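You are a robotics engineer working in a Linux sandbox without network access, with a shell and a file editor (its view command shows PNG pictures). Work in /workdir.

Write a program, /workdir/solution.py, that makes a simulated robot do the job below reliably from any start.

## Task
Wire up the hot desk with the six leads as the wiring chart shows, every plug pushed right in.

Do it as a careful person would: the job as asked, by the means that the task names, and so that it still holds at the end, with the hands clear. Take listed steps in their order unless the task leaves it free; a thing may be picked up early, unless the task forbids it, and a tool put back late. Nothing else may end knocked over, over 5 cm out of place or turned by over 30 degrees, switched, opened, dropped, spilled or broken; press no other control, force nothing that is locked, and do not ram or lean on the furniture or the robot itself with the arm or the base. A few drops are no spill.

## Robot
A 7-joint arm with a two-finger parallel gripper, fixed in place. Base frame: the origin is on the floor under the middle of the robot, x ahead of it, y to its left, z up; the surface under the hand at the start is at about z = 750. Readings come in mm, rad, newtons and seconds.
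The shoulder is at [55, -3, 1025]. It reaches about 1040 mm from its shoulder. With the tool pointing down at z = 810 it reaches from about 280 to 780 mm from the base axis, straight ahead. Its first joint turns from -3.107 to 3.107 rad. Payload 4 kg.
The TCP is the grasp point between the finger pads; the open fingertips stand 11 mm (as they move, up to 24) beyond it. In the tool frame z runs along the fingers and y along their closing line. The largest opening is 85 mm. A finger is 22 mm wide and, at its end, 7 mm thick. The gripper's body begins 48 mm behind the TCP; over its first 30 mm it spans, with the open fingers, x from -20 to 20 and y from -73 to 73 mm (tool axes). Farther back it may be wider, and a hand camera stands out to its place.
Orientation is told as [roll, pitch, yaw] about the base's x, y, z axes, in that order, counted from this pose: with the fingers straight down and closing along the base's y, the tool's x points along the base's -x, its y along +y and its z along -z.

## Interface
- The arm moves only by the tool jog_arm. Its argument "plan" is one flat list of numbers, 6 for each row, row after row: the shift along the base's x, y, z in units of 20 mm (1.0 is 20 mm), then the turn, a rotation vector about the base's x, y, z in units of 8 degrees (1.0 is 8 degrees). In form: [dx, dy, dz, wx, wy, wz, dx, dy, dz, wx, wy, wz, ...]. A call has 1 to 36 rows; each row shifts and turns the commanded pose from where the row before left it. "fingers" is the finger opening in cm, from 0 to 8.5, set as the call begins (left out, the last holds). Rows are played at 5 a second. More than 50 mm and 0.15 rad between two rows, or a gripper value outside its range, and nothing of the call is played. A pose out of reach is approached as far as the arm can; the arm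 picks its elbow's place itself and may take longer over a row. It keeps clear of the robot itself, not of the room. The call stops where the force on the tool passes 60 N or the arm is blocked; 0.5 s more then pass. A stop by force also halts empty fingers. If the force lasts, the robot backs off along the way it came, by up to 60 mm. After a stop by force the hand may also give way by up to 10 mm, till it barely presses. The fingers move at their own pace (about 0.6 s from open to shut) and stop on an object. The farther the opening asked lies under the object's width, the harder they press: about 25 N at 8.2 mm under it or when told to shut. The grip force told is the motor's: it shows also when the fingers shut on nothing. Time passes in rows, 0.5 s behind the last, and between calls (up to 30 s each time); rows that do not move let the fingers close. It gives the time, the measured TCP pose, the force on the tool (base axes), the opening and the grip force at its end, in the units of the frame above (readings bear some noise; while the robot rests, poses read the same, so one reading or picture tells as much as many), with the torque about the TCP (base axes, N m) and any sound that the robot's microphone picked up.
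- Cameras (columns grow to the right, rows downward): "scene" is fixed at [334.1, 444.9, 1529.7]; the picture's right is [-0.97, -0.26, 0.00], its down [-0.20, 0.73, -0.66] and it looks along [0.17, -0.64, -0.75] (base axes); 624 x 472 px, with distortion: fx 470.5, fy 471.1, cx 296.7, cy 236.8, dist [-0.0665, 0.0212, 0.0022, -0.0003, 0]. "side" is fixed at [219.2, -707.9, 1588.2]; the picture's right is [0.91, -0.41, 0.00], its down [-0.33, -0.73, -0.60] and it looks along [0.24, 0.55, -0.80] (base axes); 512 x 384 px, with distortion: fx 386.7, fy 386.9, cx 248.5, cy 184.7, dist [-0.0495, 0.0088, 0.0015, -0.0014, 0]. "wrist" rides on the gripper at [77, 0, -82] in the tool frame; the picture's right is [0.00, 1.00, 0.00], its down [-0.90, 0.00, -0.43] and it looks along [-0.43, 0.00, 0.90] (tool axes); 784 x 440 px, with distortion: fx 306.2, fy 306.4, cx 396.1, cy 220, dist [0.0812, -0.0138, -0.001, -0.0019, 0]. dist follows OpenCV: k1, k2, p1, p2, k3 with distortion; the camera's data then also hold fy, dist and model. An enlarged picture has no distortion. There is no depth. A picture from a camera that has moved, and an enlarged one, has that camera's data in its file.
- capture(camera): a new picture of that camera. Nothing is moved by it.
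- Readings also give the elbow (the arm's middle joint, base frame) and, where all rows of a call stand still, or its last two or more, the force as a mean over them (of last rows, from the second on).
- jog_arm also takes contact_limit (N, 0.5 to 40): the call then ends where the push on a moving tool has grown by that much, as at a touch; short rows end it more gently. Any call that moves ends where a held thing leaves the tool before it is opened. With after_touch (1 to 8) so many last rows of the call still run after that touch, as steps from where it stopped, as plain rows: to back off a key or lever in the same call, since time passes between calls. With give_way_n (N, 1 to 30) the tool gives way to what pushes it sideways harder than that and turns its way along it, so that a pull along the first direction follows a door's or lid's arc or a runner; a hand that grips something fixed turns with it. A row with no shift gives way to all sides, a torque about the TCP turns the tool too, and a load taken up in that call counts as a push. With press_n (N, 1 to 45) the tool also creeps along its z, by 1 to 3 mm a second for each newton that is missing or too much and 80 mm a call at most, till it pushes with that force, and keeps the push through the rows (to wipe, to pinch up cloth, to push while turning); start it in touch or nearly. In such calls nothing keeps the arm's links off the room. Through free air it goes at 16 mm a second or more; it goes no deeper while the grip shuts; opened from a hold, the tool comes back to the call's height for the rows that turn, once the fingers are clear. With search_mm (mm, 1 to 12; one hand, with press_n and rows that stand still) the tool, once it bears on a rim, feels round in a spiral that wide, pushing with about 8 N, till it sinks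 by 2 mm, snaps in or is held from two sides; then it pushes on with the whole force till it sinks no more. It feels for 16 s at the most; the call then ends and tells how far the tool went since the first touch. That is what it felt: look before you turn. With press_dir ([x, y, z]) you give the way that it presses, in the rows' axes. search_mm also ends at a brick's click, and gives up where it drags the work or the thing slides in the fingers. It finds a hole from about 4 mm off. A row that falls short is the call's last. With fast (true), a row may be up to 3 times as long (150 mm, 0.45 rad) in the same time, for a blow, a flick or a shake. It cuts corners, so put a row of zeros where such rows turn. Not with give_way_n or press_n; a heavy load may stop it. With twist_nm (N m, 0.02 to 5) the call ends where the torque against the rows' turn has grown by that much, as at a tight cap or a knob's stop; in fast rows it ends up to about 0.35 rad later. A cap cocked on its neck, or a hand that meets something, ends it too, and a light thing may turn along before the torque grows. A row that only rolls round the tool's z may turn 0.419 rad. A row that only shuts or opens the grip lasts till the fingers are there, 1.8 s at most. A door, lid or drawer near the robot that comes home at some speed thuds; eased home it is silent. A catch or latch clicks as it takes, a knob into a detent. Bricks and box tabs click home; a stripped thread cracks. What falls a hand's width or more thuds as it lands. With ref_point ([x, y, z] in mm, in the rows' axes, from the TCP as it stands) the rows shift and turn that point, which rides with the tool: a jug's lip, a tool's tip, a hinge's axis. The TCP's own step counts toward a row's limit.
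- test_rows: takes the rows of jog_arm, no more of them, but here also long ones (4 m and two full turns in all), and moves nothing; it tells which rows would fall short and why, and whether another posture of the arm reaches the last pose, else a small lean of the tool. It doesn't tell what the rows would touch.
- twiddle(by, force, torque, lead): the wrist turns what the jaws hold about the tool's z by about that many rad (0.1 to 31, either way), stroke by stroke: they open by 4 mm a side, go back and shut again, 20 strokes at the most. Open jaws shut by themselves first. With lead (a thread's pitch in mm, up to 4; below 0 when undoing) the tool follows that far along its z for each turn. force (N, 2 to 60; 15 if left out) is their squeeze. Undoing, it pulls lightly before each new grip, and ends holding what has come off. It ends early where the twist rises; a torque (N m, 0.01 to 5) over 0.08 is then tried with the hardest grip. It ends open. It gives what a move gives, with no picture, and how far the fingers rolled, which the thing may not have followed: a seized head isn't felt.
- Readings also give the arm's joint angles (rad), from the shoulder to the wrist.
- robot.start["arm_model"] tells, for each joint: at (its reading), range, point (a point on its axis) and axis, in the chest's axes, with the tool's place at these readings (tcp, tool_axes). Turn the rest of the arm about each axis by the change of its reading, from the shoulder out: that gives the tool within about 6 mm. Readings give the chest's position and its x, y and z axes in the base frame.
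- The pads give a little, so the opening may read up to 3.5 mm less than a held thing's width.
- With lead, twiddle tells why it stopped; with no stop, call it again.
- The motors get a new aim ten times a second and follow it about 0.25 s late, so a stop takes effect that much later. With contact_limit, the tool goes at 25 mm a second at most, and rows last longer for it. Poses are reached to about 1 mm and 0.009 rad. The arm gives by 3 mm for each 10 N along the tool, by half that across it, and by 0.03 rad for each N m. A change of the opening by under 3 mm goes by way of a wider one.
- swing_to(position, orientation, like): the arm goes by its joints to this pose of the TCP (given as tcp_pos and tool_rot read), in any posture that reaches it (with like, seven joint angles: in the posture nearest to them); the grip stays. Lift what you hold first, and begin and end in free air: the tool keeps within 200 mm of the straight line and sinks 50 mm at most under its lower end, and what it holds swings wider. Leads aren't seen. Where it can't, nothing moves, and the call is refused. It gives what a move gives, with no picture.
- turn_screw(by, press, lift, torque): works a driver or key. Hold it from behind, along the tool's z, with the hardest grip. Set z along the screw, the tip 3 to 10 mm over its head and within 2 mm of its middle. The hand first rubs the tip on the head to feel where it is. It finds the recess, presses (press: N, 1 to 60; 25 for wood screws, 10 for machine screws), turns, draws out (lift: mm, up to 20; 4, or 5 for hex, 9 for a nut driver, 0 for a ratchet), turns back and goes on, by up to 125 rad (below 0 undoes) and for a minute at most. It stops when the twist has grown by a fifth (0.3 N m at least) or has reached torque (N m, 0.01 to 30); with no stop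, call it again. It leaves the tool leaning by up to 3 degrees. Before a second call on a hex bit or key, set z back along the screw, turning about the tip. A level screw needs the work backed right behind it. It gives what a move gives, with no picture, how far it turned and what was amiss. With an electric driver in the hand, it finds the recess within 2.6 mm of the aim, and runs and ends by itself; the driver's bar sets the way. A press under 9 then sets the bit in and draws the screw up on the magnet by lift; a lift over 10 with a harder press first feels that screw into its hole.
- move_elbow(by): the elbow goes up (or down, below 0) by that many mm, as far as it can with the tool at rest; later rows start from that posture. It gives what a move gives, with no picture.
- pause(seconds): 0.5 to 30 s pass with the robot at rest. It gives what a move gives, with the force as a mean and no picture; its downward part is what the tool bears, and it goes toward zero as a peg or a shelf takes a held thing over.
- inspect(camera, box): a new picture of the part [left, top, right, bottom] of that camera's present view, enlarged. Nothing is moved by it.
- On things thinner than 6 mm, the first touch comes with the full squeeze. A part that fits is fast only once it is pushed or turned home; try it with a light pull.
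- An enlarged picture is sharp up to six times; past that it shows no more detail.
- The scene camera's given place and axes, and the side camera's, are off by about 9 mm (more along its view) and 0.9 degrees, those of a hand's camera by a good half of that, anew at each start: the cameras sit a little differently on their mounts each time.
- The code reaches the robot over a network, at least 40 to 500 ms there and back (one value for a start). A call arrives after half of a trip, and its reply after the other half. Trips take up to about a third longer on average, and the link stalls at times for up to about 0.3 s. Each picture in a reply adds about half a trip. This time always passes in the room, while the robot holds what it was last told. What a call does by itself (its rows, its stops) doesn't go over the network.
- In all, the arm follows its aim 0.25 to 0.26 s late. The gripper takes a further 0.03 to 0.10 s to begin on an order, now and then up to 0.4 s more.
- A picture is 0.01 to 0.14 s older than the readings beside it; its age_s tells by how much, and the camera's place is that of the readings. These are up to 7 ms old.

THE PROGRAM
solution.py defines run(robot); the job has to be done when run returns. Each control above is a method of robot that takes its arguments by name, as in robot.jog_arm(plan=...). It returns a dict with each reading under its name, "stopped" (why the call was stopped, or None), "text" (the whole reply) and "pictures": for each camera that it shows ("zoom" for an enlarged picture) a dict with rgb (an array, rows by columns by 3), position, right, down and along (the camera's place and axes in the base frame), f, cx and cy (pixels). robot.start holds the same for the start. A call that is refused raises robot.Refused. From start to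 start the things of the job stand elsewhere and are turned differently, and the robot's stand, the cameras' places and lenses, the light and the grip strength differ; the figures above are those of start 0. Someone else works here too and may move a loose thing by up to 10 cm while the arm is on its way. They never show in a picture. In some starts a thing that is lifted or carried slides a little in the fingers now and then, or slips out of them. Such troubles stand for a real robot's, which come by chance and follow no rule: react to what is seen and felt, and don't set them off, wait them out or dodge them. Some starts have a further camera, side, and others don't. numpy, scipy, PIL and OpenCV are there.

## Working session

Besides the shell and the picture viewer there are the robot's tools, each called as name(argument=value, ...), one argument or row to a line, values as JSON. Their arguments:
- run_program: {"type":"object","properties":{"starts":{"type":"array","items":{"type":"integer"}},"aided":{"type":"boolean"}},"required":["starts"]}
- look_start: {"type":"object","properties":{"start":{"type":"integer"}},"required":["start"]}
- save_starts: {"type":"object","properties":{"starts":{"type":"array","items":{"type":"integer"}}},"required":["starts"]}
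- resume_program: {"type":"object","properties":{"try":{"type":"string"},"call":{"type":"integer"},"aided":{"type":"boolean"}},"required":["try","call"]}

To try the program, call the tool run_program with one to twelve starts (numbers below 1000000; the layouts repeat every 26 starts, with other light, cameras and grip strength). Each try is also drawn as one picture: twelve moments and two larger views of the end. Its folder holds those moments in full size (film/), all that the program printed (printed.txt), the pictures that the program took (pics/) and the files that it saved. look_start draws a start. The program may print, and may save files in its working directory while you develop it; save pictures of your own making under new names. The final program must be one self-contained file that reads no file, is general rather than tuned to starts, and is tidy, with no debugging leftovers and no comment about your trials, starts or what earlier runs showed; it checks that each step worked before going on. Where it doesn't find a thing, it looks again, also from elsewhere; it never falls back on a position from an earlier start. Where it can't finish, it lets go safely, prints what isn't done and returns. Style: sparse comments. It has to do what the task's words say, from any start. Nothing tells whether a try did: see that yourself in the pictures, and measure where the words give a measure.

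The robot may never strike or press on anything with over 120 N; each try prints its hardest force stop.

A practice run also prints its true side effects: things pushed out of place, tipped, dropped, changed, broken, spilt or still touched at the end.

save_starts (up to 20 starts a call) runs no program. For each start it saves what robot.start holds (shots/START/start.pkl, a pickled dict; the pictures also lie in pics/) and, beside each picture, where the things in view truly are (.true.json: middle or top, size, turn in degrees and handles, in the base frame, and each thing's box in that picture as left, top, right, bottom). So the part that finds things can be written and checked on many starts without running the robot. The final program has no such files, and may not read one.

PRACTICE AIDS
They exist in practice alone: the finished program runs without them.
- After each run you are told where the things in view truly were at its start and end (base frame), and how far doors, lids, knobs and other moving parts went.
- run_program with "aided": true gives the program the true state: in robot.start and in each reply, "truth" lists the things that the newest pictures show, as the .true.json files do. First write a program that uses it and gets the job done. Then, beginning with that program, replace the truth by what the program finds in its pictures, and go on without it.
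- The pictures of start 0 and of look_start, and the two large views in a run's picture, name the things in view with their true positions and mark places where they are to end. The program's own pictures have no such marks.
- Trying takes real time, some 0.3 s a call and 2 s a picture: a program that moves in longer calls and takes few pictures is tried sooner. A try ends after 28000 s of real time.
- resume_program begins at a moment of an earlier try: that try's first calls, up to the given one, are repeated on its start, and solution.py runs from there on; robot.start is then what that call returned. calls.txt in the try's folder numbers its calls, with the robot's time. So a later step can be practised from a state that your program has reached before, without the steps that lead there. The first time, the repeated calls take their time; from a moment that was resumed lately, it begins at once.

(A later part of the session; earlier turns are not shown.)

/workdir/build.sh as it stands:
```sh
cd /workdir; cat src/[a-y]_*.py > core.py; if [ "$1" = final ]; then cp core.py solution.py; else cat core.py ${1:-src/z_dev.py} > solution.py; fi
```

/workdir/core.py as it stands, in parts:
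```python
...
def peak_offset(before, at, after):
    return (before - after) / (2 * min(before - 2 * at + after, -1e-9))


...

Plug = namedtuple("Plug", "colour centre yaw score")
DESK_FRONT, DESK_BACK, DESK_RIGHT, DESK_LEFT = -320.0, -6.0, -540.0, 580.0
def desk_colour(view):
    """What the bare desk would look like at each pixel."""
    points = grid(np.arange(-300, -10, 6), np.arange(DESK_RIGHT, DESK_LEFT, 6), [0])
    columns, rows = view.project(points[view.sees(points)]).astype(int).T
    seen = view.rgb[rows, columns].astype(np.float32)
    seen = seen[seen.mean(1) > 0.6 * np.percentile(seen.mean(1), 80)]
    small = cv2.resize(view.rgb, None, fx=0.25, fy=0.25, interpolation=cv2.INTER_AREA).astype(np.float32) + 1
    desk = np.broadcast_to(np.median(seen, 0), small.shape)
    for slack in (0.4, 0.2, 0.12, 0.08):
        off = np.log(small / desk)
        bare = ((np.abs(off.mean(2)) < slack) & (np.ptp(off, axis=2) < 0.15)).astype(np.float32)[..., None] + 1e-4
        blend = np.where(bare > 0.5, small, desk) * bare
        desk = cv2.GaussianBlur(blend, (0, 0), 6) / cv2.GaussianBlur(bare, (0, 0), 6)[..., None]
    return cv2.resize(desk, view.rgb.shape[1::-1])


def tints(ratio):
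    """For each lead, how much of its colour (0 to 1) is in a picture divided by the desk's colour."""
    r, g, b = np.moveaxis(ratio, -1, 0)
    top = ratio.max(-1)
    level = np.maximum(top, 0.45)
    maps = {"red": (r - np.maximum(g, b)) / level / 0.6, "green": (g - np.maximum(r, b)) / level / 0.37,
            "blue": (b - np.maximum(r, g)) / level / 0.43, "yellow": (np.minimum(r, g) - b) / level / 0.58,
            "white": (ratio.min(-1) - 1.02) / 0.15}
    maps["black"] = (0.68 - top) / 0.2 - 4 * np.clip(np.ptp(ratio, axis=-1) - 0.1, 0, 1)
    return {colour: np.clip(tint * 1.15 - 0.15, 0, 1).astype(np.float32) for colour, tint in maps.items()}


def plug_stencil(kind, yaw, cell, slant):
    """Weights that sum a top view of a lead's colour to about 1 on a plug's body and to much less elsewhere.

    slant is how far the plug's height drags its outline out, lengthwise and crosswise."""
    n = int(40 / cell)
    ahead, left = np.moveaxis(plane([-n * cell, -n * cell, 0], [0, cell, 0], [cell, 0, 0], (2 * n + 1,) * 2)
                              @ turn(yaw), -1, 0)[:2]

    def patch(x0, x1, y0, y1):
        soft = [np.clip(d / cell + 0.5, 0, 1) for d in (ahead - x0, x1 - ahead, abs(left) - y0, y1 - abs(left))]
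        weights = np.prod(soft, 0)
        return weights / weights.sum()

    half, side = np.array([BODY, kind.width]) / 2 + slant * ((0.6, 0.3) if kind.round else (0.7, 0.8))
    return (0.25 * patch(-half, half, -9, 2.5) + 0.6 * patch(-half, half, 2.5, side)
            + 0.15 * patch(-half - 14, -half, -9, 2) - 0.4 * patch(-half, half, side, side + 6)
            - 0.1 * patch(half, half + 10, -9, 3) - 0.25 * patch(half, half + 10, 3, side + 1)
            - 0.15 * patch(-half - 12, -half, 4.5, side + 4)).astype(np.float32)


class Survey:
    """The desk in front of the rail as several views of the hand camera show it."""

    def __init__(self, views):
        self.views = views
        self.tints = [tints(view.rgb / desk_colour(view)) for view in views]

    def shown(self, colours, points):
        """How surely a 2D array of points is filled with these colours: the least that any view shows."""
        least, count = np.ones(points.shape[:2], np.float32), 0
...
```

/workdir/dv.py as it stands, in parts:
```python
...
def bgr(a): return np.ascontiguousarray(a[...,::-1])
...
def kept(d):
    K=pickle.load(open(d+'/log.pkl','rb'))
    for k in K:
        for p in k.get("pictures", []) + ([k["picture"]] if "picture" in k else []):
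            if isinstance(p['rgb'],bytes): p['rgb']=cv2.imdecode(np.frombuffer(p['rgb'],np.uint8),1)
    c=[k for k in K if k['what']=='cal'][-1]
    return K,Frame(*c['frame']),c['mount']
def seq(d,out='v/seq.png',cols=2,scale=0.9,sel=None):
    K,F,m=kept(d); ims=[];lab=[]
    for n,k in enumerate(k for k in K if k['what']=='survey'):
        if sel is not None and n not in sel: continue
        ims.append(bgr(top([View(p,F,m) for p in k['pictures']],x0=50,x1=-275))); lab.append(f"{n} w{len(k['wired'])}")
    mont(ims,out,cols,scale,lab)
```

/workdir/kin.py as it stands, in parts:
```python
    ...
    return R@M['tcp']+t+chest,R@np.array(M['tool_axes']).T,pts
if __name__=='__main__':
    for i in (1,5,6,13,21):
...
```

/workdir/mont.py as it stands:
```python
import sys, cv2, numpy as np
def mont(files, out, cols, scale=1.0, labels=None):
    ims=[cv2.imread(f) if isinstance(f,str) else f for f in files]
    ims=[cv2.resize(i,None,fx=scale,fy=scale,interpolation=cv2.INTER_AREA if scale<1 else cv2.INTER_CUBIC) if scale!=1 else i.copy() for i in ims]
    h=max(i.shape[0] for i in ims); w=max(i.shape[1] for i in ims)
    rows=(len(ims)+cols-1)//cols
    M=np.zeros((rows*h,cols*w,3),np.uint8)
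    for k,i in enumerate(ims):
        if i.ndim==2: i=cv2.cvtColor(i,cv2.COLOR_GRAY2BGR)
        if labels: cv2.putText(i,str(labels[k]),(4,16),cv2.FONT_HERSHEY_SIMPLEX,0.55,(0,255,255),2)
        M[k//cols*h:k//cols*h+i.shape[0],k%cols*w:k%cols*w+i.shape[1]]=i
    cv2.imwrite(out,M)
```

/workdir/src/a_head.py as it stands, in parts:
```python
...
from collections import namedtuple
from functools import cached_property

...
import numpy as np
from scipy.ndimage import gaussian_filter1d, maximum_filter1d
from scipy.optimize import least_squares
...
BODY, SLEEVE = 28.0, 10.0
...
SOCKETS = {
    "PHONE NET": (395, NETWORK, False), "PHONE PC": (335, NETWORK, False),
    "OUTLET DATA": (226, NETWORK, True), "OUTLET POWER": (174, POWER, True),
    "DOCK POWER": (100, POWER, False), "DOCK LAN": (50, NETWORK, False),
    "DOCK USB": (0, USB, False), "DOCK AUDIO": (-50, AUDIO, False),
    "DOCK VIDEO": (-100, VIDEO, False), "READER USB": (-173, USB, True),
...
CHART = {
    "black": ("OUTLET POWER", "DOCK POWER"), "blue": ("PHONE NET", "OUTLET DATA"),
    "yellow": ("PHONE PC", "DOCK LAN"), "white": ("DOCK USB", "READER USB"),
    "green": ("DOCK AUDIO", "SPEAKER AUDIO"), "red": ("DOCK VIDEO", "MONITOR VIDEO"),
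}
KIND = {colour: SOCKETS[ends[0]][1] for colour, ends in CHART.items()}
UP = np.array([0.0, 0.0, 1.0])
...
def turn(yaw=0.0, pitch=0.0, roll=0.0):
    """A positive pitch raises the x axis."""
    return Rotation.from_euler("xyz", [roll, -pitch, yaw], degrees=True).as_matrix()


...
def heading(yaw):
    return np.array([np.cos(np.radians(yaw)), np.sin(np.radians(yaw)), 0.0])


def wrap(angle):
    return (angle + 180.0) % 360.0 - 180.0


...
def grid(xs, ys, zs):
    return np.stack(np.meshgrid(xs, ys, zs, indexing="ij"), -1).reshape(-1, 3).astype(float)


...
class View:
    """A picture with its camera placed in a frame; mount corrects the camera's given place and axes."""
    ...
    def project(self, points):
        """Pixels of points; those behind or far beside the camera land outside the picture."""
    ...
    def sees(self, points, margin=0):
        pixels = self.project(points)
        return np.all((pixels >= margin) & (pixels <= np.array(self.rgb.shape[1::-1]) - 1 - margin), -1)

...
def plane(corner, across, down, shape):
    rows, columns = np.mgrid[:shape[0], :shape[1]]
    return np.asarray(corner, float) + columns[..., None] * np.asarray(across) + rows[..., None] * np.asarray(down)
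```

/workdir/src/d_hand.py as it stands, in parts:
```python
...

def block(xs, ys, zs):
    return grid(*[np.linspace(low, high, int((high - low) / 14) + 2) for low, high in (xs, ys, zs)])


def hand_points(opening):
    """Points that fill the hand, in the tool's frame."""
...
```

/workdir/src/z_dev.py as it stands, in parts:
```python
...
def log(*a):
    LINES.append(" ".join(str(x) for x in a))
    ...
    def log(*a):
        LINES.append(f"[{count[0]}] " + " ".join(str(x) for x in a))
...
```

```bash
cd /workdir; cat runs/015_start0/log.txt | cut -c1-260 | head -80; ls runs/015_start0; python3 -c "
from dv import *
seq('runs/015_start0')"
```

```text
[1] posture [-0.26, 0.47, 0.59, 1.54, 2.87, -1.22, 0.89]
[13] cal [ 606.6 -223.8  749.8] -0.01 [ 6.5  0.3 -9.4] [-0.2  0.  -0.6] 20 shoulder [-551.2  221.1  275. ]
[21]   yellow [(76.5, [-86.0, 314.0], -28, 15), (227.25, [-56.0, 371.0], -27, 15)]
[21]   blue [(33.75, [-56.0, 138.0], -30, 15), (29.25, [-88.0, 83.0], -28, 15)]
[21]   black [(81.0, [-150.0, 192.0], -30, 15), (0.0, [-116.0, 248.0], -32, 15)]
[21]   red [(2.25, [-97.0, -192.0], -12, 20), (29.25, [-84.0, -129.0], -13, 15)]
[21]   white [(0.0, [-136.0, -252.0], -3, 15), (2.25, [-140.0, -316.0], -3, 20)]
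[25] pick white [-136.5 -252.     5. ] -3 lean 15 err [ 0.2 -0.1  0.3] open 16.5
[30] push DOCK USB err [ 0.7 -0.1  0.4] at [ 0.8 -0.9 -0.2] [-13.    0.5   5.2] 'snap' [-0.1, 0.8, 0.6, 1.6, 2.3, -0.7, 1.1]
[42]   yellow [(47.25, [-86.0, 314.0], -28, 15), (229.5, [-56.0, 371.0], -27, 15)]
[42]   blue [(33.75, [-56.0, 138.0], -30, 15), (29.25, [-88.0, 83.0], -28, 15)]
[42]   black [(83.25, [-150.0, 193.0], -30, 15), (0.0, [-116.0, 248.0], -32, 15)]
[42]   red [(6.75, [-98.0, -192.0], -12, 20), (22.5, [-84.0, -129.0], -13, 15)]
[42]   white [(0.0, [-137.0, -302.0], -70, 20)]
[46] pick white [-137.  -301.5    5. ] -70 lean 20 err [ 0.5 -0.6 -0.7] open 16.0
[51] push READER USB err [-0.  -0.5 -0.2] at [-1.6 -1.2  0.3] [-16.7   3.7   6.6] 'snap' [-0.6, 0.9, 0.4, 1.3, 2.4, -0.8, 1.3]
[63]   yellow [(54.0, [-86.0, 315.0], -27, 15), (220.5, [-56.0, 371.0], -27, 15)]
[63]   blue [(33.75, [-56.0, 138.0], -30, 15), (54.0, [-88.0, 83.0], -28, 15)]
[63]   black [(81.0, [-150.0, 193.0], -28, 15), (0.0, [-116.0, 248.0], -32, 15)]
[63]   red [(2.25, [-98.0, -192.0], -12, 20), (22.5, [-84.0, -129.0], -13, 15)]
[63] missing green [0.85, 0.56, 0.44, 0.3]
[67] pick red [ -98.  -191.5    5.5] -12 lean 20 err [-0.4 -0.1 -0.9] open 20.4
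[72] push MONITOR VIDEO err [-0.2  0.1 -0.4] at [ 0.3 -1.2 -0.3] [-12.8   5.8   4.5] 'snap' [-0.9, 1.3, 0.4, 0.4, 2.4, -1.3, 1.1]
[84]   yellow [(65.25, [-86.0, 314.0], -28, 15), (225.0, [-56.0, 371.0], -28, 15)]
[84]   blue [(38.25, [-56.0, 138.0], -30, 15), (47.25, [-88.0, 83.0], -28, 15)]
[84]   black [(99.0, [-150.0, 193.0], -30, 15), (0.0, [-116.0, 248.0], -32, 15)]
[84]   red [(13.5, [-78.0, -140.0], 46, 15)]
[84]   green [(0.0, [-92.0, -58.0], -14, 20), (29.25, [-76.0, 4.0], -16, 15)]
[88] pick green [-92. -58.   5.] -14 lean 20 err [-0.6 -1.  -0.2] open 9.9
[93] push SPEAKER AUDIO err [-0.3  0.1 -0.4] at [ 0.4 -0.4 -1.3] [-11.5   2.2   2.5] 'snap' [-0.7, 1.0, 0.3, 1.0, 2.5, -1.0, 1.2]
[105]   yellow [(69.75, [-86.0, 315.0], -27, 15), (222.75, [-56.0, 371.0], -28, 15)]
[105]   blue [(33.75, [-56.0, 138.0], -30, 15), (42.75, [-88.0, 83.0], -28, 15)]
[105]   black [(92.25, [-150.0, 193.0], -30, 15), (0.0, [-116.0, 248.0], -32, 15)]
[105]   red [(0.0, [-79.0, -140.0], 44, 15)]
[109] pick red [ -79.  -140.     5.5] 44 lean 15 err [-0.1 -0.2 -0.3] open 20.4
[111] short: stopped in row 8: the held thing left the tool; the commanded pose is now the measured one [ -84.6 -138.6   90.6] [-0.64, 0.83, 0.3, 1.33, 2.58, -1.05, 1.79]
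[122]   yellow [(56.25, [-86.0, 315.0], -27, 15), (222.75, [-56.0, 371.0], -28, 15)]
[122]   blue [(31.5, [-56.0, 138.0], -30, 15), (45.0, [-88.0, 83.0], -28, 15)]
[122]   black [(96.75, [-150.0, 193.0], -30, 15), (0.0, [-116.0, 248.0], -32, 15)]
[122]   red [(2.25, [-72.0, -145.0], 46, 15)]
[126] pick red [ -72.  -145.     5.5] 46 lean 15 err [ 0.9  0.6 -0.2] open 20.5
[130] push DOCK VIDEO err [ 0.5 -0.4 -0. ] at [ 1.  -1.3 -0.3] [-11.3   0.2   2.8] 'snap' [-0.4, 0.9, 0.5, 1.4, 2.4, -0.8, 1.1]
[142]   yellow [(56.25, [-86.0, 315.0], -27, 15), (220.5, [-56.0, 371.0], -28, 15)]
[142]   blue [(42.75, [-56.0, 138.0], -30, 15), (56.25, [-88.0, 82.0], -30, 15)]
[142]   black [(85.5, [-150.0, 193.0], -30, 15), (0.0, [-116.0, 248.0], -32, 15)]
[142]   green [(999, [-56.0, 12.0], -140, None)]
[150] wired 5
calls.txt
film
film.png
log.pkl
log.txt
pics
printed.txt
solution.py
```

View /workdir/v/seq.png

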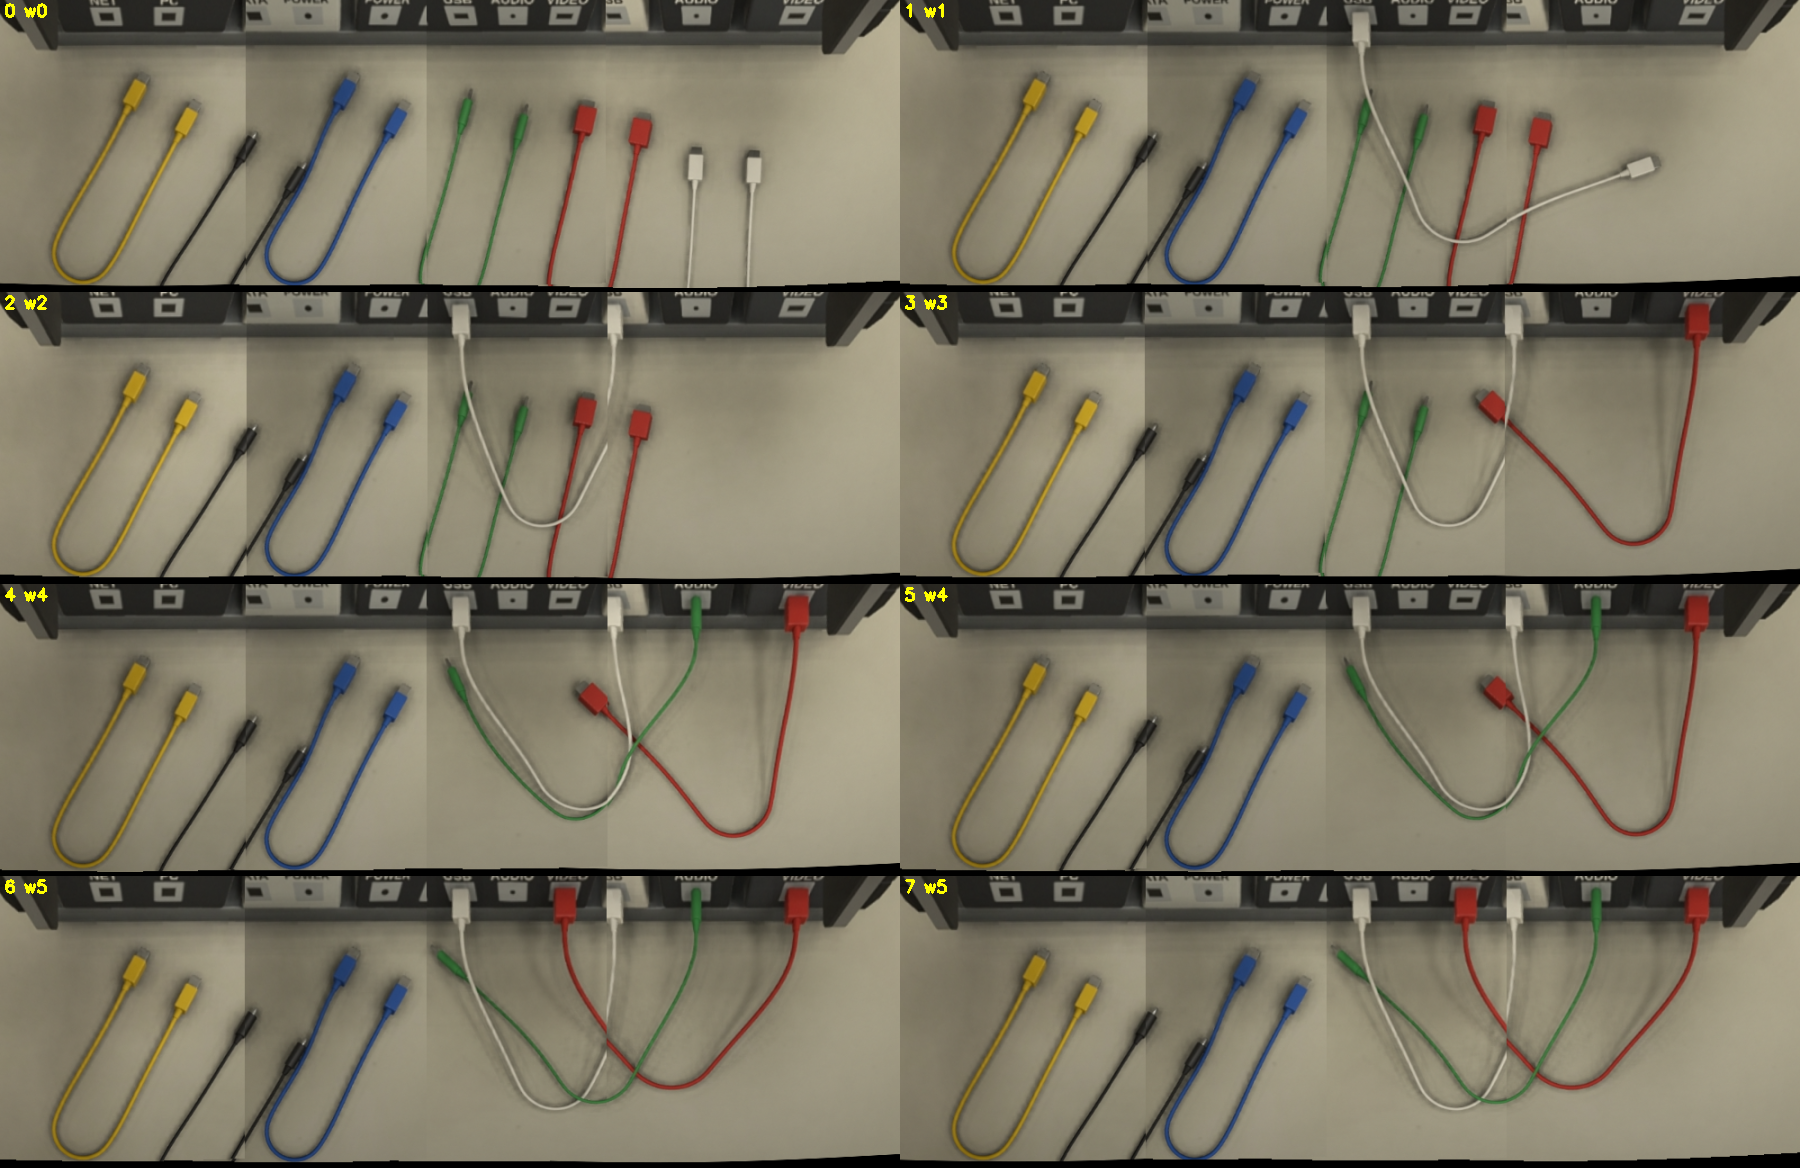

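```bash
cd /workdir; python3 -c "
from dv import *
seq('runs/015_start2','v/seq2.png',3,0.62)
seq('runs/015_start7','v/seq7.png',3,0.62)
"; grep -E "pick|push|short" runs/015_start2/log.txt | cut -c1-150;  grep -E "pick|push|short" runs/015_start7/log.txt | cut -c1-150
```

```text
[25] pick black [-102.5  252.5    6. ] -26 lean 15 err [ 0.2  0.5 -0.2] open 11.6
[31] push DOCK POWER err [ 0.5 -0.3  0.2] at [ 0.7 -0.6 -0.2] [-13.   -1.7   3.2] 'snap' [1.3, 0.9, 0.8, 1.6, 2.3, -0.8, 0.5]
[47] pick black [-75.  303.5   6. ] 22 lean 15 err [ 1.3 -1.1  0.3] open 11.5
[52] push OUTLET POWER err [-0.3 -0.3 -0.1] at [ 2.2  1.3 -0.6] [-9.7  0.4  3.3] 'snap' [1.5, 0.9, 0.8, 1.5, 2.3, -0.8, 0.3]
[68] pick red [-114.  -210.     5.5] 3 lean 15 err [-0.4 -0.1  0.5] open 20.4
[72] push MONITOR VIDEO err [ 0.1 -0.  -0.3] at [ 1.5 -0.5 -0.4] [-7.5  0.9 -1. ] 'snap' [0.4, 1.1, 0.7, 1.0, 2.3, -1.1, 1.1]
[88] pick red [-105.5 -148.5    5.5] 52 lean 15 err [ 0.3  0.6 -0.1] open 20.3
[94] push DOCK VIDEO err [ 0.5 -0.4 -0.3] at [-0.9 -1.   0.1] [-18.5   0.9   6.5] 'snap' [0.9, 0.9, 0.8, 1.5, 2.2, -0.9, 0.9]
[110] pick yellow [-166.   338.5    6. ] 30 lean 15 err [0.3 0.2 1.4] open 14.2
[116] push DOCK LAN err [ 0.6 -0.5  0.3] at [ 0.7 -0.5 -0.2] [-13.3   0.9   2.5] 'snap' [1.3, 0.9, 0.8, 1.6, 2.3, -0.8, 0.6]
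[132] pick yellow [-177.   313.5    6. ] 80 lean 15 err [0.8 0.6 0.8] open 14.6
[137] push PHONE PC err [ 0.6 -0.  -0.1] at [-0.1  0.4 -0.5] [-16.3  -1.7   4.3] 'snap' [1.7, 1.0, 0.9, 1.2, 2.4, -1.0, -0.0]
[25] pick black [-63.5 179.5   6. ] 20 lean 15 err [ 1.3 -0.   0. ] open 11.7
[30] push DOCK POWER err [ 0.2  0.  -0.1] at [2.4 0.6 0.1] [-7.5 -1.7  3. ] 'snap' [0.2, 0.7, 0.6, 1.8, 2.3, -0.6, 0.9]
[46] pick black [-86. 241.   6.] 26 lean 15 err [-0.5 -1.7  0.3] open 11.5
[51] push OUTLET POWER err [-0.6 -0.2  0.3] at [ 1.7  1.4 -0.7] [-11.2   1.    4.7] 'snap' [0.4, 0.7, 0.7, 1.8, 2.3, -0.6, 0.7]
[67] pick blue [-156.   129.5    6. ] 32 lean 15 err [0.8 1.4 0.2] open 14.4
[73] push PHONE NET err [-0.1  0.1 -0. ] at [-0.4  0.2 -0.1] [-16.4  -3.2   6.1] 'snap' [0.9, 0.9, 0.8, 1.6, 2.3, -0.7, 0.2]
[89] pick red [-216.    29.5    5.5] -82 lean 15 err [0.6 1.1 0.7] open 20.3
[95] push MONITOR VIDEO err [ 0.7  0.1 -0.1] at [-1.3 -1.2 -0.7] [-13.5   4.2   2.1] 'snap' [-0.7, 1.2, 0.8, 0.6, 2.2, -1.3, 1.1]
[111] pick green [ -28. -105.    5.] 24 lean 20 err [-0.8  0.1 -0.3] open 10.2
[116] push SPEAKER AUDIO err [-0.7 -0.2  0.4] at [-0.1 -0.9 -0.8] [-11.1   2.4   1.2] 'snap' [-0.4, 1.0, 0.7, 1.2, 2.1, -1.1, 1.4]
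[132] pick green [-53.5 -45.5   5. ] 23 lean 15 err [-0.3  0.7  0.3] open 10.0
[136] push DOCK AUDIO err [-0.8  0.3  0.1] at [ 1.  -0.7 -0.8] [-13.8   1.6   4.7] 'snap' [0.0, 0.9, 0.8, 1.6, 2.1, -0.9, 1.2]
[152] pick red [-118.  -119.     5.5] 20 lean 15 err [-0.2  1.  -0.5] open 20.2
[154] short: stopped in row 8: the held thing left the tool; the commanded pose is now the measured one [ -93.6 -120.2   88.5] [-0.26, 0.78, 0.74, 1.6
[169] pick red [-108.  -117.     5.5] 23 lean 15 err [0.3 0.1 0. ] open 20.3
[173] push DOCK VIDEO err [ 0.4 -0.3  0.2] at [-0.1  0.2 -0.1] [-17.3   3.    3.5] 'snap' [-0.1, 0.9, 0.8, 1.5, 2.1, -0.9, 1.3]
[189] pick blue [-35.  165.5   6. ] -17 lean 15 err [-1.5  0.5  0.6] open 14.4
[194] short: stopped in row 14: the force on the tool changed by as much as was asked; the commanded pose now lies on the row's line, as far along as 
[194] push OUTLET DATA err [0.1 0.5 0.3] at [-11.5   1.3  -0.9] [-1.7  0.8 -0.6] '' [0.7, 0.8, 0.9, 1.9, 2.1, -0.7, 0.8]
[212] pick blue [-83.5 209.5   6. ] -32 lean 15 err [1.3 0.2 0.7] open 14.2
[217] push OUTLET DATA err [ 0.1 -0.  -0.4] at [ 0.6 -0.5  0.2] [-12.5  -0.7   4.3] 'snap' [0.7, 0.8, 0.9, 1.8, 2.1, -0.7, 0.7]
```

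View /workdir/v/seq2.png

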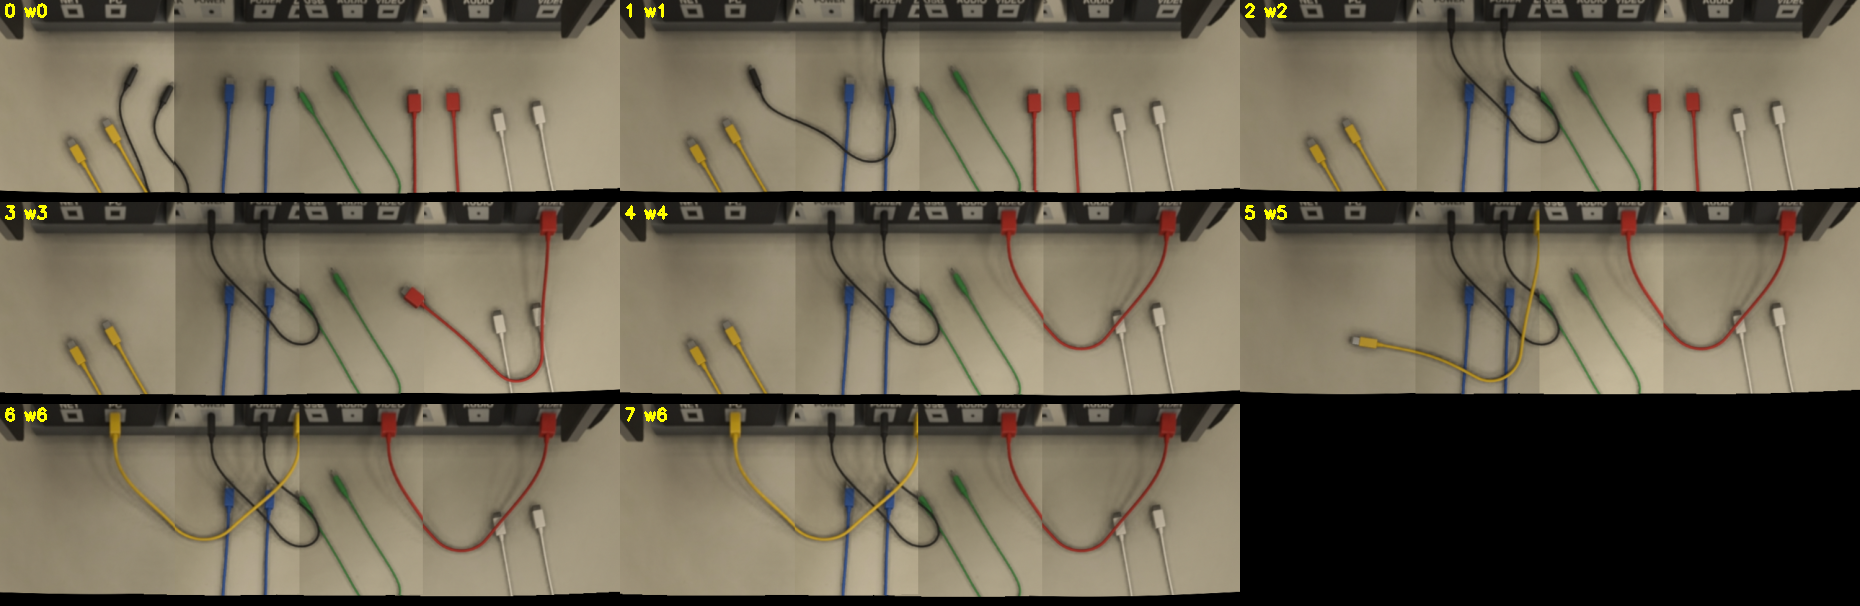

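View /workdir/v/seq7.png

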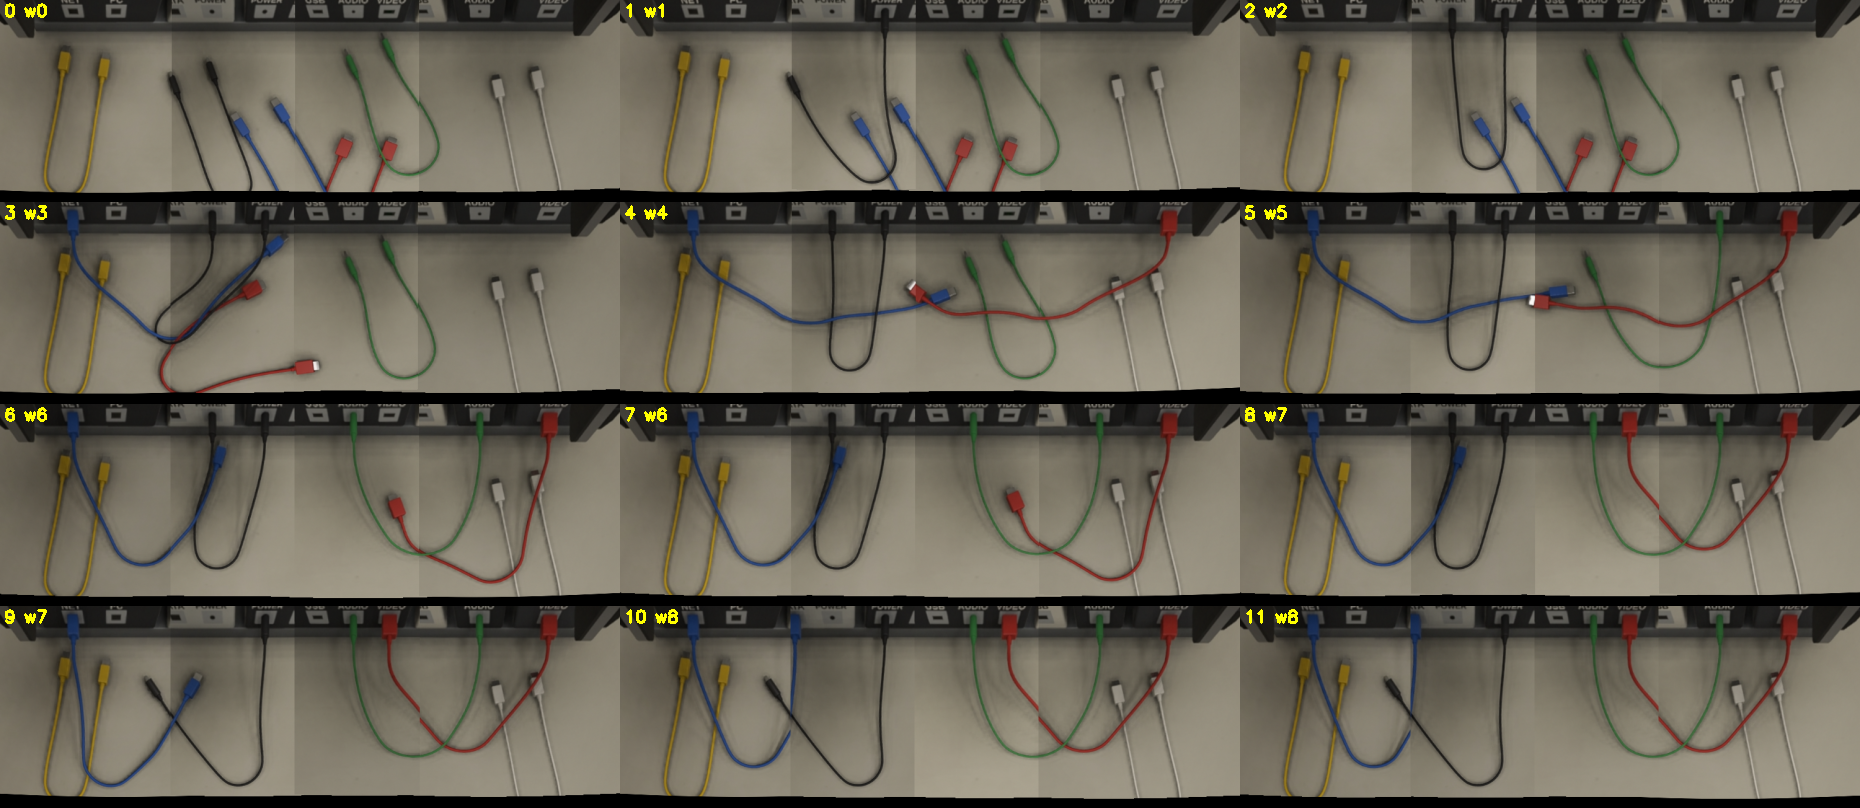

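```bash
cd /workdir; mkdir -p old; cp -r src old/src1; mv src/e_outline.py old/
cat > src/c_leads.py <<'EOF'

# ---------------------------------------------------------------- the leads on the desk

Plug = namedtuple("Plug", "colour centre yaw score")
DESK_FRONT, DESK_BACK, DESK_RIGHT, DESK_LEFT = -326.0, -8.0, -560.0, 600.0
CORD_HEIGHTS = np.arange(2.5, 47, 4)


def desk_colour(view):
    """What the bare desk would look like at each pixel."""
    points = grid(np.arange(-300, -10, 6), np.arange(DESK_RIGHT, DESK_LEFT, 6), [0])
    columns, rows = view.project(points[view.sees(points)]).astype(int).T
    seen = view.rgb[rows, columns].astype(np.float32)
    seen = seen[seen.mean(1) > 0.6 * np.percentile(seen.mean(1), 80)]
    small = cv2.resize(view.rgb, None, fx=0.25, fy=0.25, interpolation=cv2.INTER_AREA).astype(np.float32) + 1
    desk = np.broadcast_to(np.median(seen, 0), small.shape)
    for slack in (0.4, 0.2, 0.12, 0.08):
        off = np.log(small / desk)
        bare = ((np.abs(off.mean(2)) < slack) & (np.ptp(off, axis=2) < 0.15)).astype(np.float32)[..., None] + 1e-4
        blend = np.where(bare > 0.5, small, desk) * bare
        desk = cv2.GaussianBlur(blend, (0, 0), 6) / cv2.GaussianBlur(bare, (0, 0), 6)[..., None]
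    return cv2.resize(desk, view.rgb.shape[1::-1])


def tints(ratio):
    """For each lead, how much of its colour (0 to 1) is in a picture divided by the desk's colour."""
    r, g, b = cv2.split(ratio)
    top, low = np.maximum(np.maximum(r, g), b), np.minimum(np.minimum(r, g), b)
    level = np.maximum(top, 0.45)
    maps = {"red": (r - np.maximum(g, b)) / level / 0.6, "green": (g - np.maximum(r, b)) / level / 0.37,
            "blue": (b - np.maximum(r, g)) / level / 0.43, "yellow": (np.minimum(r, g) - b) / level / 0.58,
            "white": (low - 1.02) / 0.15, "black": (0.68 - top) / 0.2 - 4 * np.clip(top - low - 0.1, 0, 1)}
    return {colour: np.clip(tint * 1.15 - 0.15, 0, 1) for colour, tint in maps.items()}


@lru_cache(maxsize=None)
def plug_stencil(kind, yaw, cell, slant=(0, 0)):
    """Weights that sum a top view of a lead's colour to about 1 on a plug's body and to much less elsewhere.

    slant is how far the plug's height drags its outline out, lengthwise and crosswise."""
    n = int(32 / cell)
    ahead, left = np.moveaxis(plane([-n * cell, -n * cell, 0], [0, cell, 0], [cell, 0, 0], (2 * n + 1,) * 2)
                              @ turn(yaw), -1, 0)[:2]

    def patch(x0, x1, y0, y1):
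        soft = [np.clip(d / cell + 0.5, 0, 1) for d in (ahead - x0, x1 - ahead, abs(left) - y0, y1 - abs(left))]
        weights = np.prod(soft, 0)
        return weights / weights.sum()

    half, side = np.array([BODY, kind.width]) / 2 + np.multiply(slant, (0.6, 0.3) if kind.round else (0.7, 0.8))
    return (0.25 * patch(-half, half, -9, 2.5) + 0.6 * patch(-half, half, 2.5, side)
            + 0.15 * patch(-half - 14, -half, -9, 2) - 0.4 * patch(-half, half, side, side + 6)
            - 0.1 * patch(half, half + 10, -9, 3) - 0.25 * patch(half, half + 10, 3, side + 1)
            - 0.15 * patch(-half - 12, -half, 4.5, side + 4)).astype(np.float32)


def block(xs, ys, zs, spacing):
    return grid(*[np.linspace(low, high, int((high - low) / spacing) + 2) for low, high in (xs, ys, zs)])


def plug_parts(plug):
    """Points that fill a plug's body, its sleeve and its tip."""
    kind, half = KIND[plug.colour], BODY / 2
    parts = (((-half, half), kind.width, kind.height), ((-half - SLEEVE, -half), 7, 7),
             ((half, half + kind.tip), kind.tip_w, kind.tip_h))
    return [plug.centre + block(xs, (-w / 2, w / 2), (-h / 2, h / 2), 5) @ turn(plug.yaw).T for xs, w, h in parts]


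class TopView:
    """A view's tints cast on the desk, at a pixel for each millimetre."""
    CORNER = np.array([DESK_FRONT, DESK_RIGHT])

    def __init__(self, view):
        self.eye = view.eye
        shape = int(DESK_BACK - DESK_FRONT), int(DESK_LEFT - DESK_RIGHT)
        pixels = view.project(plane([*self.CORNER, 0], [0, 1, 0], [1, 0, 0], shape)).astype(np.float32)
        ratio = (view.rgb / desk_colour(view)).astype(np.float32)
        self.maps = tints(cv2.remap(ratio, pixels, None, cv2.INTER_LINEAR, borderValue=(0.9, 0.9, 0.9)))
        self.maps["any"] = np.max(list(self.maps.values()), 0)
        self.maps["seen"] = cv2.remap(np.ones(ratio.shape[:2], np.float32), pixels, None, cv2.INTER_NEAREST)

    def cast(self, points):
        """The pixels on which points fall."""
        spread = self.eye[2] / (self.eye[2] - points[..., 2:])
        spots = self.eye[:2] + (points[..., :2] - self.eye[:2]) * spread - self.CORNER
        return np.ascontiguousarray(spots[..., ::-1], np.float32)

    def rays(self, colour):
        """Points, at each of the cords' heights, that this view shows in a colour."""
        spots = np.argwhere(self.maps[colour][::2, ::2] > 0.5)[:20000] * 2 + self.CORNER
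        share = CORD_HEIGHTS[:, None, None] / self.eye[2]
        return np.c_[spots, np.zeros(len(spots))] * (1 - share) + self.eye * share

    def erase(self, colours, points):
        hull = cv2.convexHull(np.round(self.cast(points)).astype(np.int32))
        for colour in colours:
            cv2.polylines(cv2.fillConvexPoly(self.maps[colour], hull, 0), [hull], True, 0, 5)


class Survey:
    """The desk in front of the rail as several views of the hand camera show it."""

    def __init__(self, views):
        self.tops = [TopView(view) for view in views]

    def shown(self, colour, points, covered=True):
        """How surely the two nearest views show a colour at a 2D array of points.

        With covered, another lead may hide it in one of them."""
        casts = [top.cast(points) for top in self.tops]
        own, other, seen = (np.array([cv2.remap(top.maps[name], cast, None, cv2.INTER_LINEAR)
                                      for top, cast in zip(self.tops, casts)]) for name in (colour, "any", "seen"))
        away = [np.hypot(points[..., 0] - top.eye[0], points[..., 1] - top.eye[1]) for top in self.tops]
        pair = np.argsort(np.where(seen > 0.5, away, 1e6), 0)[:2]
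        own, other, seen = (np.take_along_axis(values, pair, 0) for values in (own, other, seen))
        return np.minimum(own.max(0), np.where(seen > 0.5, other if covered else own, 1).min(0))

    def refine(self, plug):
        """The best fit near a rough find."""
        kind, reach, middle = KIND[plug.colour], 5, plug.centre.copy()
        rays = np.array([top.eye - middle for top in self.tops]) @ turn(plug.yaw)
        slant = np.abs(rays[:, :2] / rays[:, 2:]).min(0) * kind.height / 2
        if plug.colour == "white":
            slant, middle[2] = slant * 0, middle[2] + 0.45 * kind.height
        stencil, fits = plug_stencil(kind, 0, 1.0, tuple(np.round(slant * 2) / 2)), []
        n = len(stencil) // 2 + reach
        square = plane([-n, -n, 0], [0, 1, 0], [1, 0, 0], (2 * n + 1,) * 2)
        local = self.shown(plug.colour, square + middle)
        for yaw in plug.yaw + np.arange(-12, 13, 1.5):
            pixels = np.ascontiguousarray((square @ turn(yaw).T + n)[..., 1::-1], np.float32)
            score = cv2.matchTemplate(cv2.remap(local, pixels, None, cv2.INTER_LINEAR), stencil, cv2.TM_CCORR)
            i, j = np.array(np.unravel_index(score[1:-1, 1:-1].argmax(), (2 * reach - 1,) * 2)) + 1
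            fine = np.clip([peak_offset(*score[i - 1:i + 2, j]), peak_offset(*score[i, j - 1:j + 2])], -1, 1)
            centre = plug.centre + turn(yaw) @ np.r_[fine + [i, j] - reach, 0]
            fits.append(Plug(plug.colour, centre, wrap(yaw), float(score[i, j])))
        return max(fits, key=lambda fit: fit.score)

    def trace(self, plug, length):
        """The course of the cord behind a plug: points, headings toward the plug, and how well each is seen."""
        n, step = int(length) + 30, 5.0
        square = plane([-n, -n, 0], [0, 1.5, 0], [1.5, 0, 0], (int(n / 0.75),) * 2) + [*plug.centre[:2], 0]
        heights = np.unique(np.r_[CORD_HEIGHTS[:3], CORD_HEIGHTS[CORD_HEIGHTS < plug.centre[2] + 5]])
        cord = cv2.GaussianBlur(np.max([self.shown(plug.colour, square + z * UP) for z in heights], 0), (0, 0), 0.7)
        start = plug.centre[:2] - heading(plug.yaw)[:2] * (BODY / 2 + 3)
        paths, merits, bends = np.r_[start, plug.yaw, 1.0][None, None], np.zeros(1), np.arange(-12, 13, 3.0)
        for _ in range(int(length / step)):
            yaws = (paths[:, -1, 2:3] + bends).ravel()
            parents = np.repeat(np.arange(len(paths)), len(bends))
            spots = paths[parents, -1, :2] - step * np.c_[np.cos(np.radians(yaws)), np.sin(np.radians(yaws))]
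            seen = map_coordinates(cord, ((spots - square[0, 0, :2]) / 1.5).T, order=1)
            merits = merits[parents] + seen - np.tile(bends / 25, len(paths)) ** 2
            order = np.argsort(-merits)
            cells = np.round(np.c_[spots, yaws / 4][order]).astype(int) @ [1 << 24, 1 << 12, 1]
            best = order[np.sort(np.unique(cells, return_index=True)[1])[:150]]
            paths = np.concatenate([paths[parents[best]], np.c_[spots, yaws, seen][best, None]], 1)
            merits = merits[best]
        return paths[0, 1:, :2], paths[0, 1:, 2], paths[0, 1:, 3]

    def oriented(self, plug):
        """The plug turned so that its cord leaves at the back; a missing cord lowers the score."""
        both = [self.refine(plug._replace(yaw=plug.yaw + flip)) for flip in (0, 180)]
        tails = [self.trace(fit, 40)[2].mean() for fit in both]
        fit, tail = max(zip(both, tails), key=lambda pair: pair[0].score + 0.5 * pair[1])
        return fit._replace(score=fit.score - max(0.4 - tail, 0))

    def plugs(self, colour, most, raised=0.0):
        """The likeliest loose plugs of a lead, best first."""
        kind, cell, yaws, found = KIND[colour], 2.0, range(-180, 180, 10), []
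        z = raised + kind.height / 2
        corner = [DESK_FRONT, DESK_RIGHT, z + 0.45 * kind.height * (colour == "white")]
        points = plane(corner, [0, cell, 0], [cell, 0, 0], np.array(self.tops[0].maps["seen"].shape) // 2)
        top = self.shown(colour, points)
        scores = np.array([cv2.filter2D(top, -1, plug_stencil(kind, yaw, cell), borderType=cv2.BORDER_CONSTANT)
                           for yaw in yaws])
        score = scores.max(0)
        for _ in range(most + 2):
            i, j = np.unravel_index(score.argmax(), score.shape)
            if score[i, j] < 0.35:
                break
            plug = self.oriented(Plug(colour, np.r_[points[i, j, :2], z], yaws[scores[:, i, j].argmax()], 0))
            if all(np.linalg.norm(plug.centre - other.centre) > 9 for other in found):
                found.append(plug)
            score[np.all(np.abs((points - points[i, j]) @ turn(plug.yaw)) < [30, 10, 1], -1)] = -1
        return sorted(found, key=lambda plug: -plug.score)

    def filled(self, name, colour):
        """How surely a cord of this colour comes out of a socket."""
        points = grid(np.arange(-56, -43, 2), SOCKETS[name][0] + np.arange(-8, 9), np.arange(36, 45, 2))
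        return self.shown(colour, points.reshape(7, -1, 3)).max(1).mean()

    def cords(self, plugs):
        """For each colour, the points that its cord fills; the plugs are erased from the views for this."""
        for top, plug in itertools.product(self.tops, plugs):
            body, sleeve, tip = plug_parts(plug)
            top.erase([plug.colour], body)
            top.erase([plug.colour], sleeve)
            top.erase(["black", "white"], tip)
        cords = {}
        for colour in CHART:
            rays = np.concatenate([top.rays(colour) for top in self.tops] + [np.zeros((len(CORD_HEIGHTS), 1, 3))], 1)
            points = rays[:, :32000][self.shown(colour, rays[:, :32000], covered=False) > 0.5]
            cords[colour] = points[np.unique(np.round(points / 2), axis=0, return_index=True)[1]]
        return cords
EOF
sed -i 's/from functools import cached_property/from functools import cached_property, lru_cache/; s/from scipy.ndimage import gaussian_filter1d, maximum_filter1d/from scipy.ndimage import gaussian_filter1d, map_coordinates, maximum_filter1d/' src/a_head.py
python3 - <<'EOF'
import re
s=open('src/d_hand.py').read()
s=s.replace('''def block(xs, ys, zs):
    return grid(*[np.linspace(low, high, int((high - low) / 14) + 2) for low, high in (xs, ys, zs)])


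''','')
open('src/d_hand.py','w').write(s)
EOF
bash build.sh
cat > t12.py <<'EOF'
import sys
from dv import *
COL=dict(black=(255,0,255),white=(255,255,0),red=(0,0,255),green=(0,255,0),blue=(255,80,0),yellow=(0,255,255))
def px(p,x0=50,y0=520): return (int(round((y0-p[1])*4)),int(round((x0-p[0])*4)))
def draw(views,plugs,traces={},cords={},x1=-330):
    im=bgr(top(views,x0=50,x1=x1))
    for c,P in cords.items():
        for p in P[np.argsort(P[:,2])]:
            u,v=px(p); 
            if 0<=v//4<im.shape[0] and 0<=u//4<im.shape[1]: im[v//4,u//4]=cv2.applyColorMap(np.uint8([[p[2]*5.4]]),cv2.COLORMAP_JET)[0,0] if c!='black' or p[2]>4 else (255,0,255)
    for p in plugs:
        k=KIND[p.colour]; R=turn(p.yaw)
        pts=[p.centre+R@[a,b,0] for a,b in ((-14,-k.width/2),(-14,k.width/2),(14,k.width/2),(14+k.tip,0),(14,-k.width/2))]
        cv2.polylines(im,[np.int32([px(q) for q in pts])],True,COL[p.colour],1,cv2.LINE_AA,2)
        u,v=px(p.centre); cv2.putText(im,'%.2f'%p.score,(u//4+10,v//4),0,0.4,(0,0,0),1,cv2.LINE_AA)
    for t in traces:
        for q,s in zip(t[0],t[2]): cv2.circle(im,px(q),5,(255,255,255) if s>0.4 else (0,0,255),-1,cv2.LINE_AA,2)
    return im
if __name__=='__main__':
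  d=sys.argv[1]; sel=eval(sys.argv[2]) if len(sys.argv)>2 else None
  K,F,m=kept(d); ims=[];lab=[]
  for n,k in enumerate(k for k in K if k['what']=='survey'):
    if sel is not None and n not in sel: continue
    views=[View(p,F,m) for p in k['pictures']]
    t0=time.time(); S=Survey(views); t1=time.time(); plugs=[]; txt=''
    for c in CHART:
        fl=[S.filled(s,c) for s in CHART[c]]
        need=sum(f<0.5 for f in fl)
        P=S.plugs(c,need) if need else []
        txt+=f" {c}:"+','.join('%.1f%s'%(f,'w' if s in k['wired'] else '') for f,s in zip(fl,CHART[c]))+str([round(p.score,2) for p in P[:need]])+str([round(p.score,2) for p in P[need:]]).replace('[]','')
        plugs+=[p for p in P[:need] if p.score>0.45]
    t2=time.time(); tr=[S.trace(p,140) for p in plugs]; t3=time.time(); C=S.cords(plugs); t4=time.time()
    print(n,txt.replace(', ',','),np.round(np.diff([t0,t1,t2,t3,t4]),1))
    ims.append(draw(views,plugs,tr,C)); lab.append(str(n))
  mont(ims,'v/seq.png',2,1.0,lab)
EOF
python3 t12.py runs/015_start7 "[0,2,3,4,5,6,9,10]"
```

```text
0  black:0.0,0.0[0.89,0.81][0.49,0.44] blue:0.0,0.0[0.87,0.85][0.41] yellow:0.0,0.0[0.8,0.79][0.41,0.39] white:0.0,0.0[0.76,0.73] green:0.0,0.0[0.83,0.81][0.43] red:0.0,0.0[0.85,0.78] [0.9 5.4 2.2 0.1]
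2  black:1.0w,1.0w[] blue:0.0,0.0[0.89,0.87][0.42] yellow:0.0,0.0[0.8,0.79][0.41,0.39] white:0.0,0.0[0.77,0.75] green:0.0,0.0[0.84,0.83][0.46,0.45] red:0.0,0.0[0.87,0.77] [0.8 4.4 1.7 0.1]
3  black:1.0w,1.0w[] blue:1.0w,0.0[0.76][0.44,0.39] yellow:0.0,0.0[0.77,0.71][0.4,0.39] white:0.0,0.0[0.76,0.75] green:0.0,0.0[0.82,0.82][0.46,0.4] red:0.0,0.0[0.83,0.81] [0.6 3.6 1.2 0.1]
4  black:1.0w,1.0w[] blue:1.0w,0.0[0.78][0.4,0.35] yellow:0.0,0.0[0.72,0.7][0.39] white:0.0,0.0[0.62] green:0.0,0.0[0.83,0.82][0.45,0.4] red:0.0,1.0w[0.69][0.39] [0.5 3.7 1.2 0.2]
5  black:1.0w,1.0w[] blue:1.0w,0.0[0.82][0.39,0.38] yellow:0.0,0.0[0.74,0.72][0.4,0.39] white:0.0,0.0[0.52,0.41] green:0.0,1.0w[0.83] red:0.0,1.0w[0.77] [0.5 2.7 1.1 0.2]
6  black:1.0w,1.0w[] blue:1.0w,0.0[0.85][0.46,0.26] yellow:0.0,0.0[0.8,0.71][0.39,0.25] white:0.0,0.0[0.8] green:0.9w,1.0w[] red:0.0,1.0w[0.88] [0.5 2.3 0.6 0.1]
9  black:0.0w,1.0w[0.87] blue:1.0w,0.0[0.81][0.36,0.36] yellow:0.0,0.0[0.8,0.72][0.39] white:0.0,0.0[np.float64(0.63)] green:1.0w,0.9w[] red:1.0w,1.0w[] [0.4 1.7 0.5 0.1]
10  black:0.0w,1.0w[0.87] blue:1.0w,1.0w[] yellow:0.0,0.0[0.8,0.71][0.39,0.25] white:0.0,0.0[np.float64(0.59)] green:0.9w,0.9w[] red:1.0w,1.0w[] [0.5 1.4 0.4 0.1]
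```

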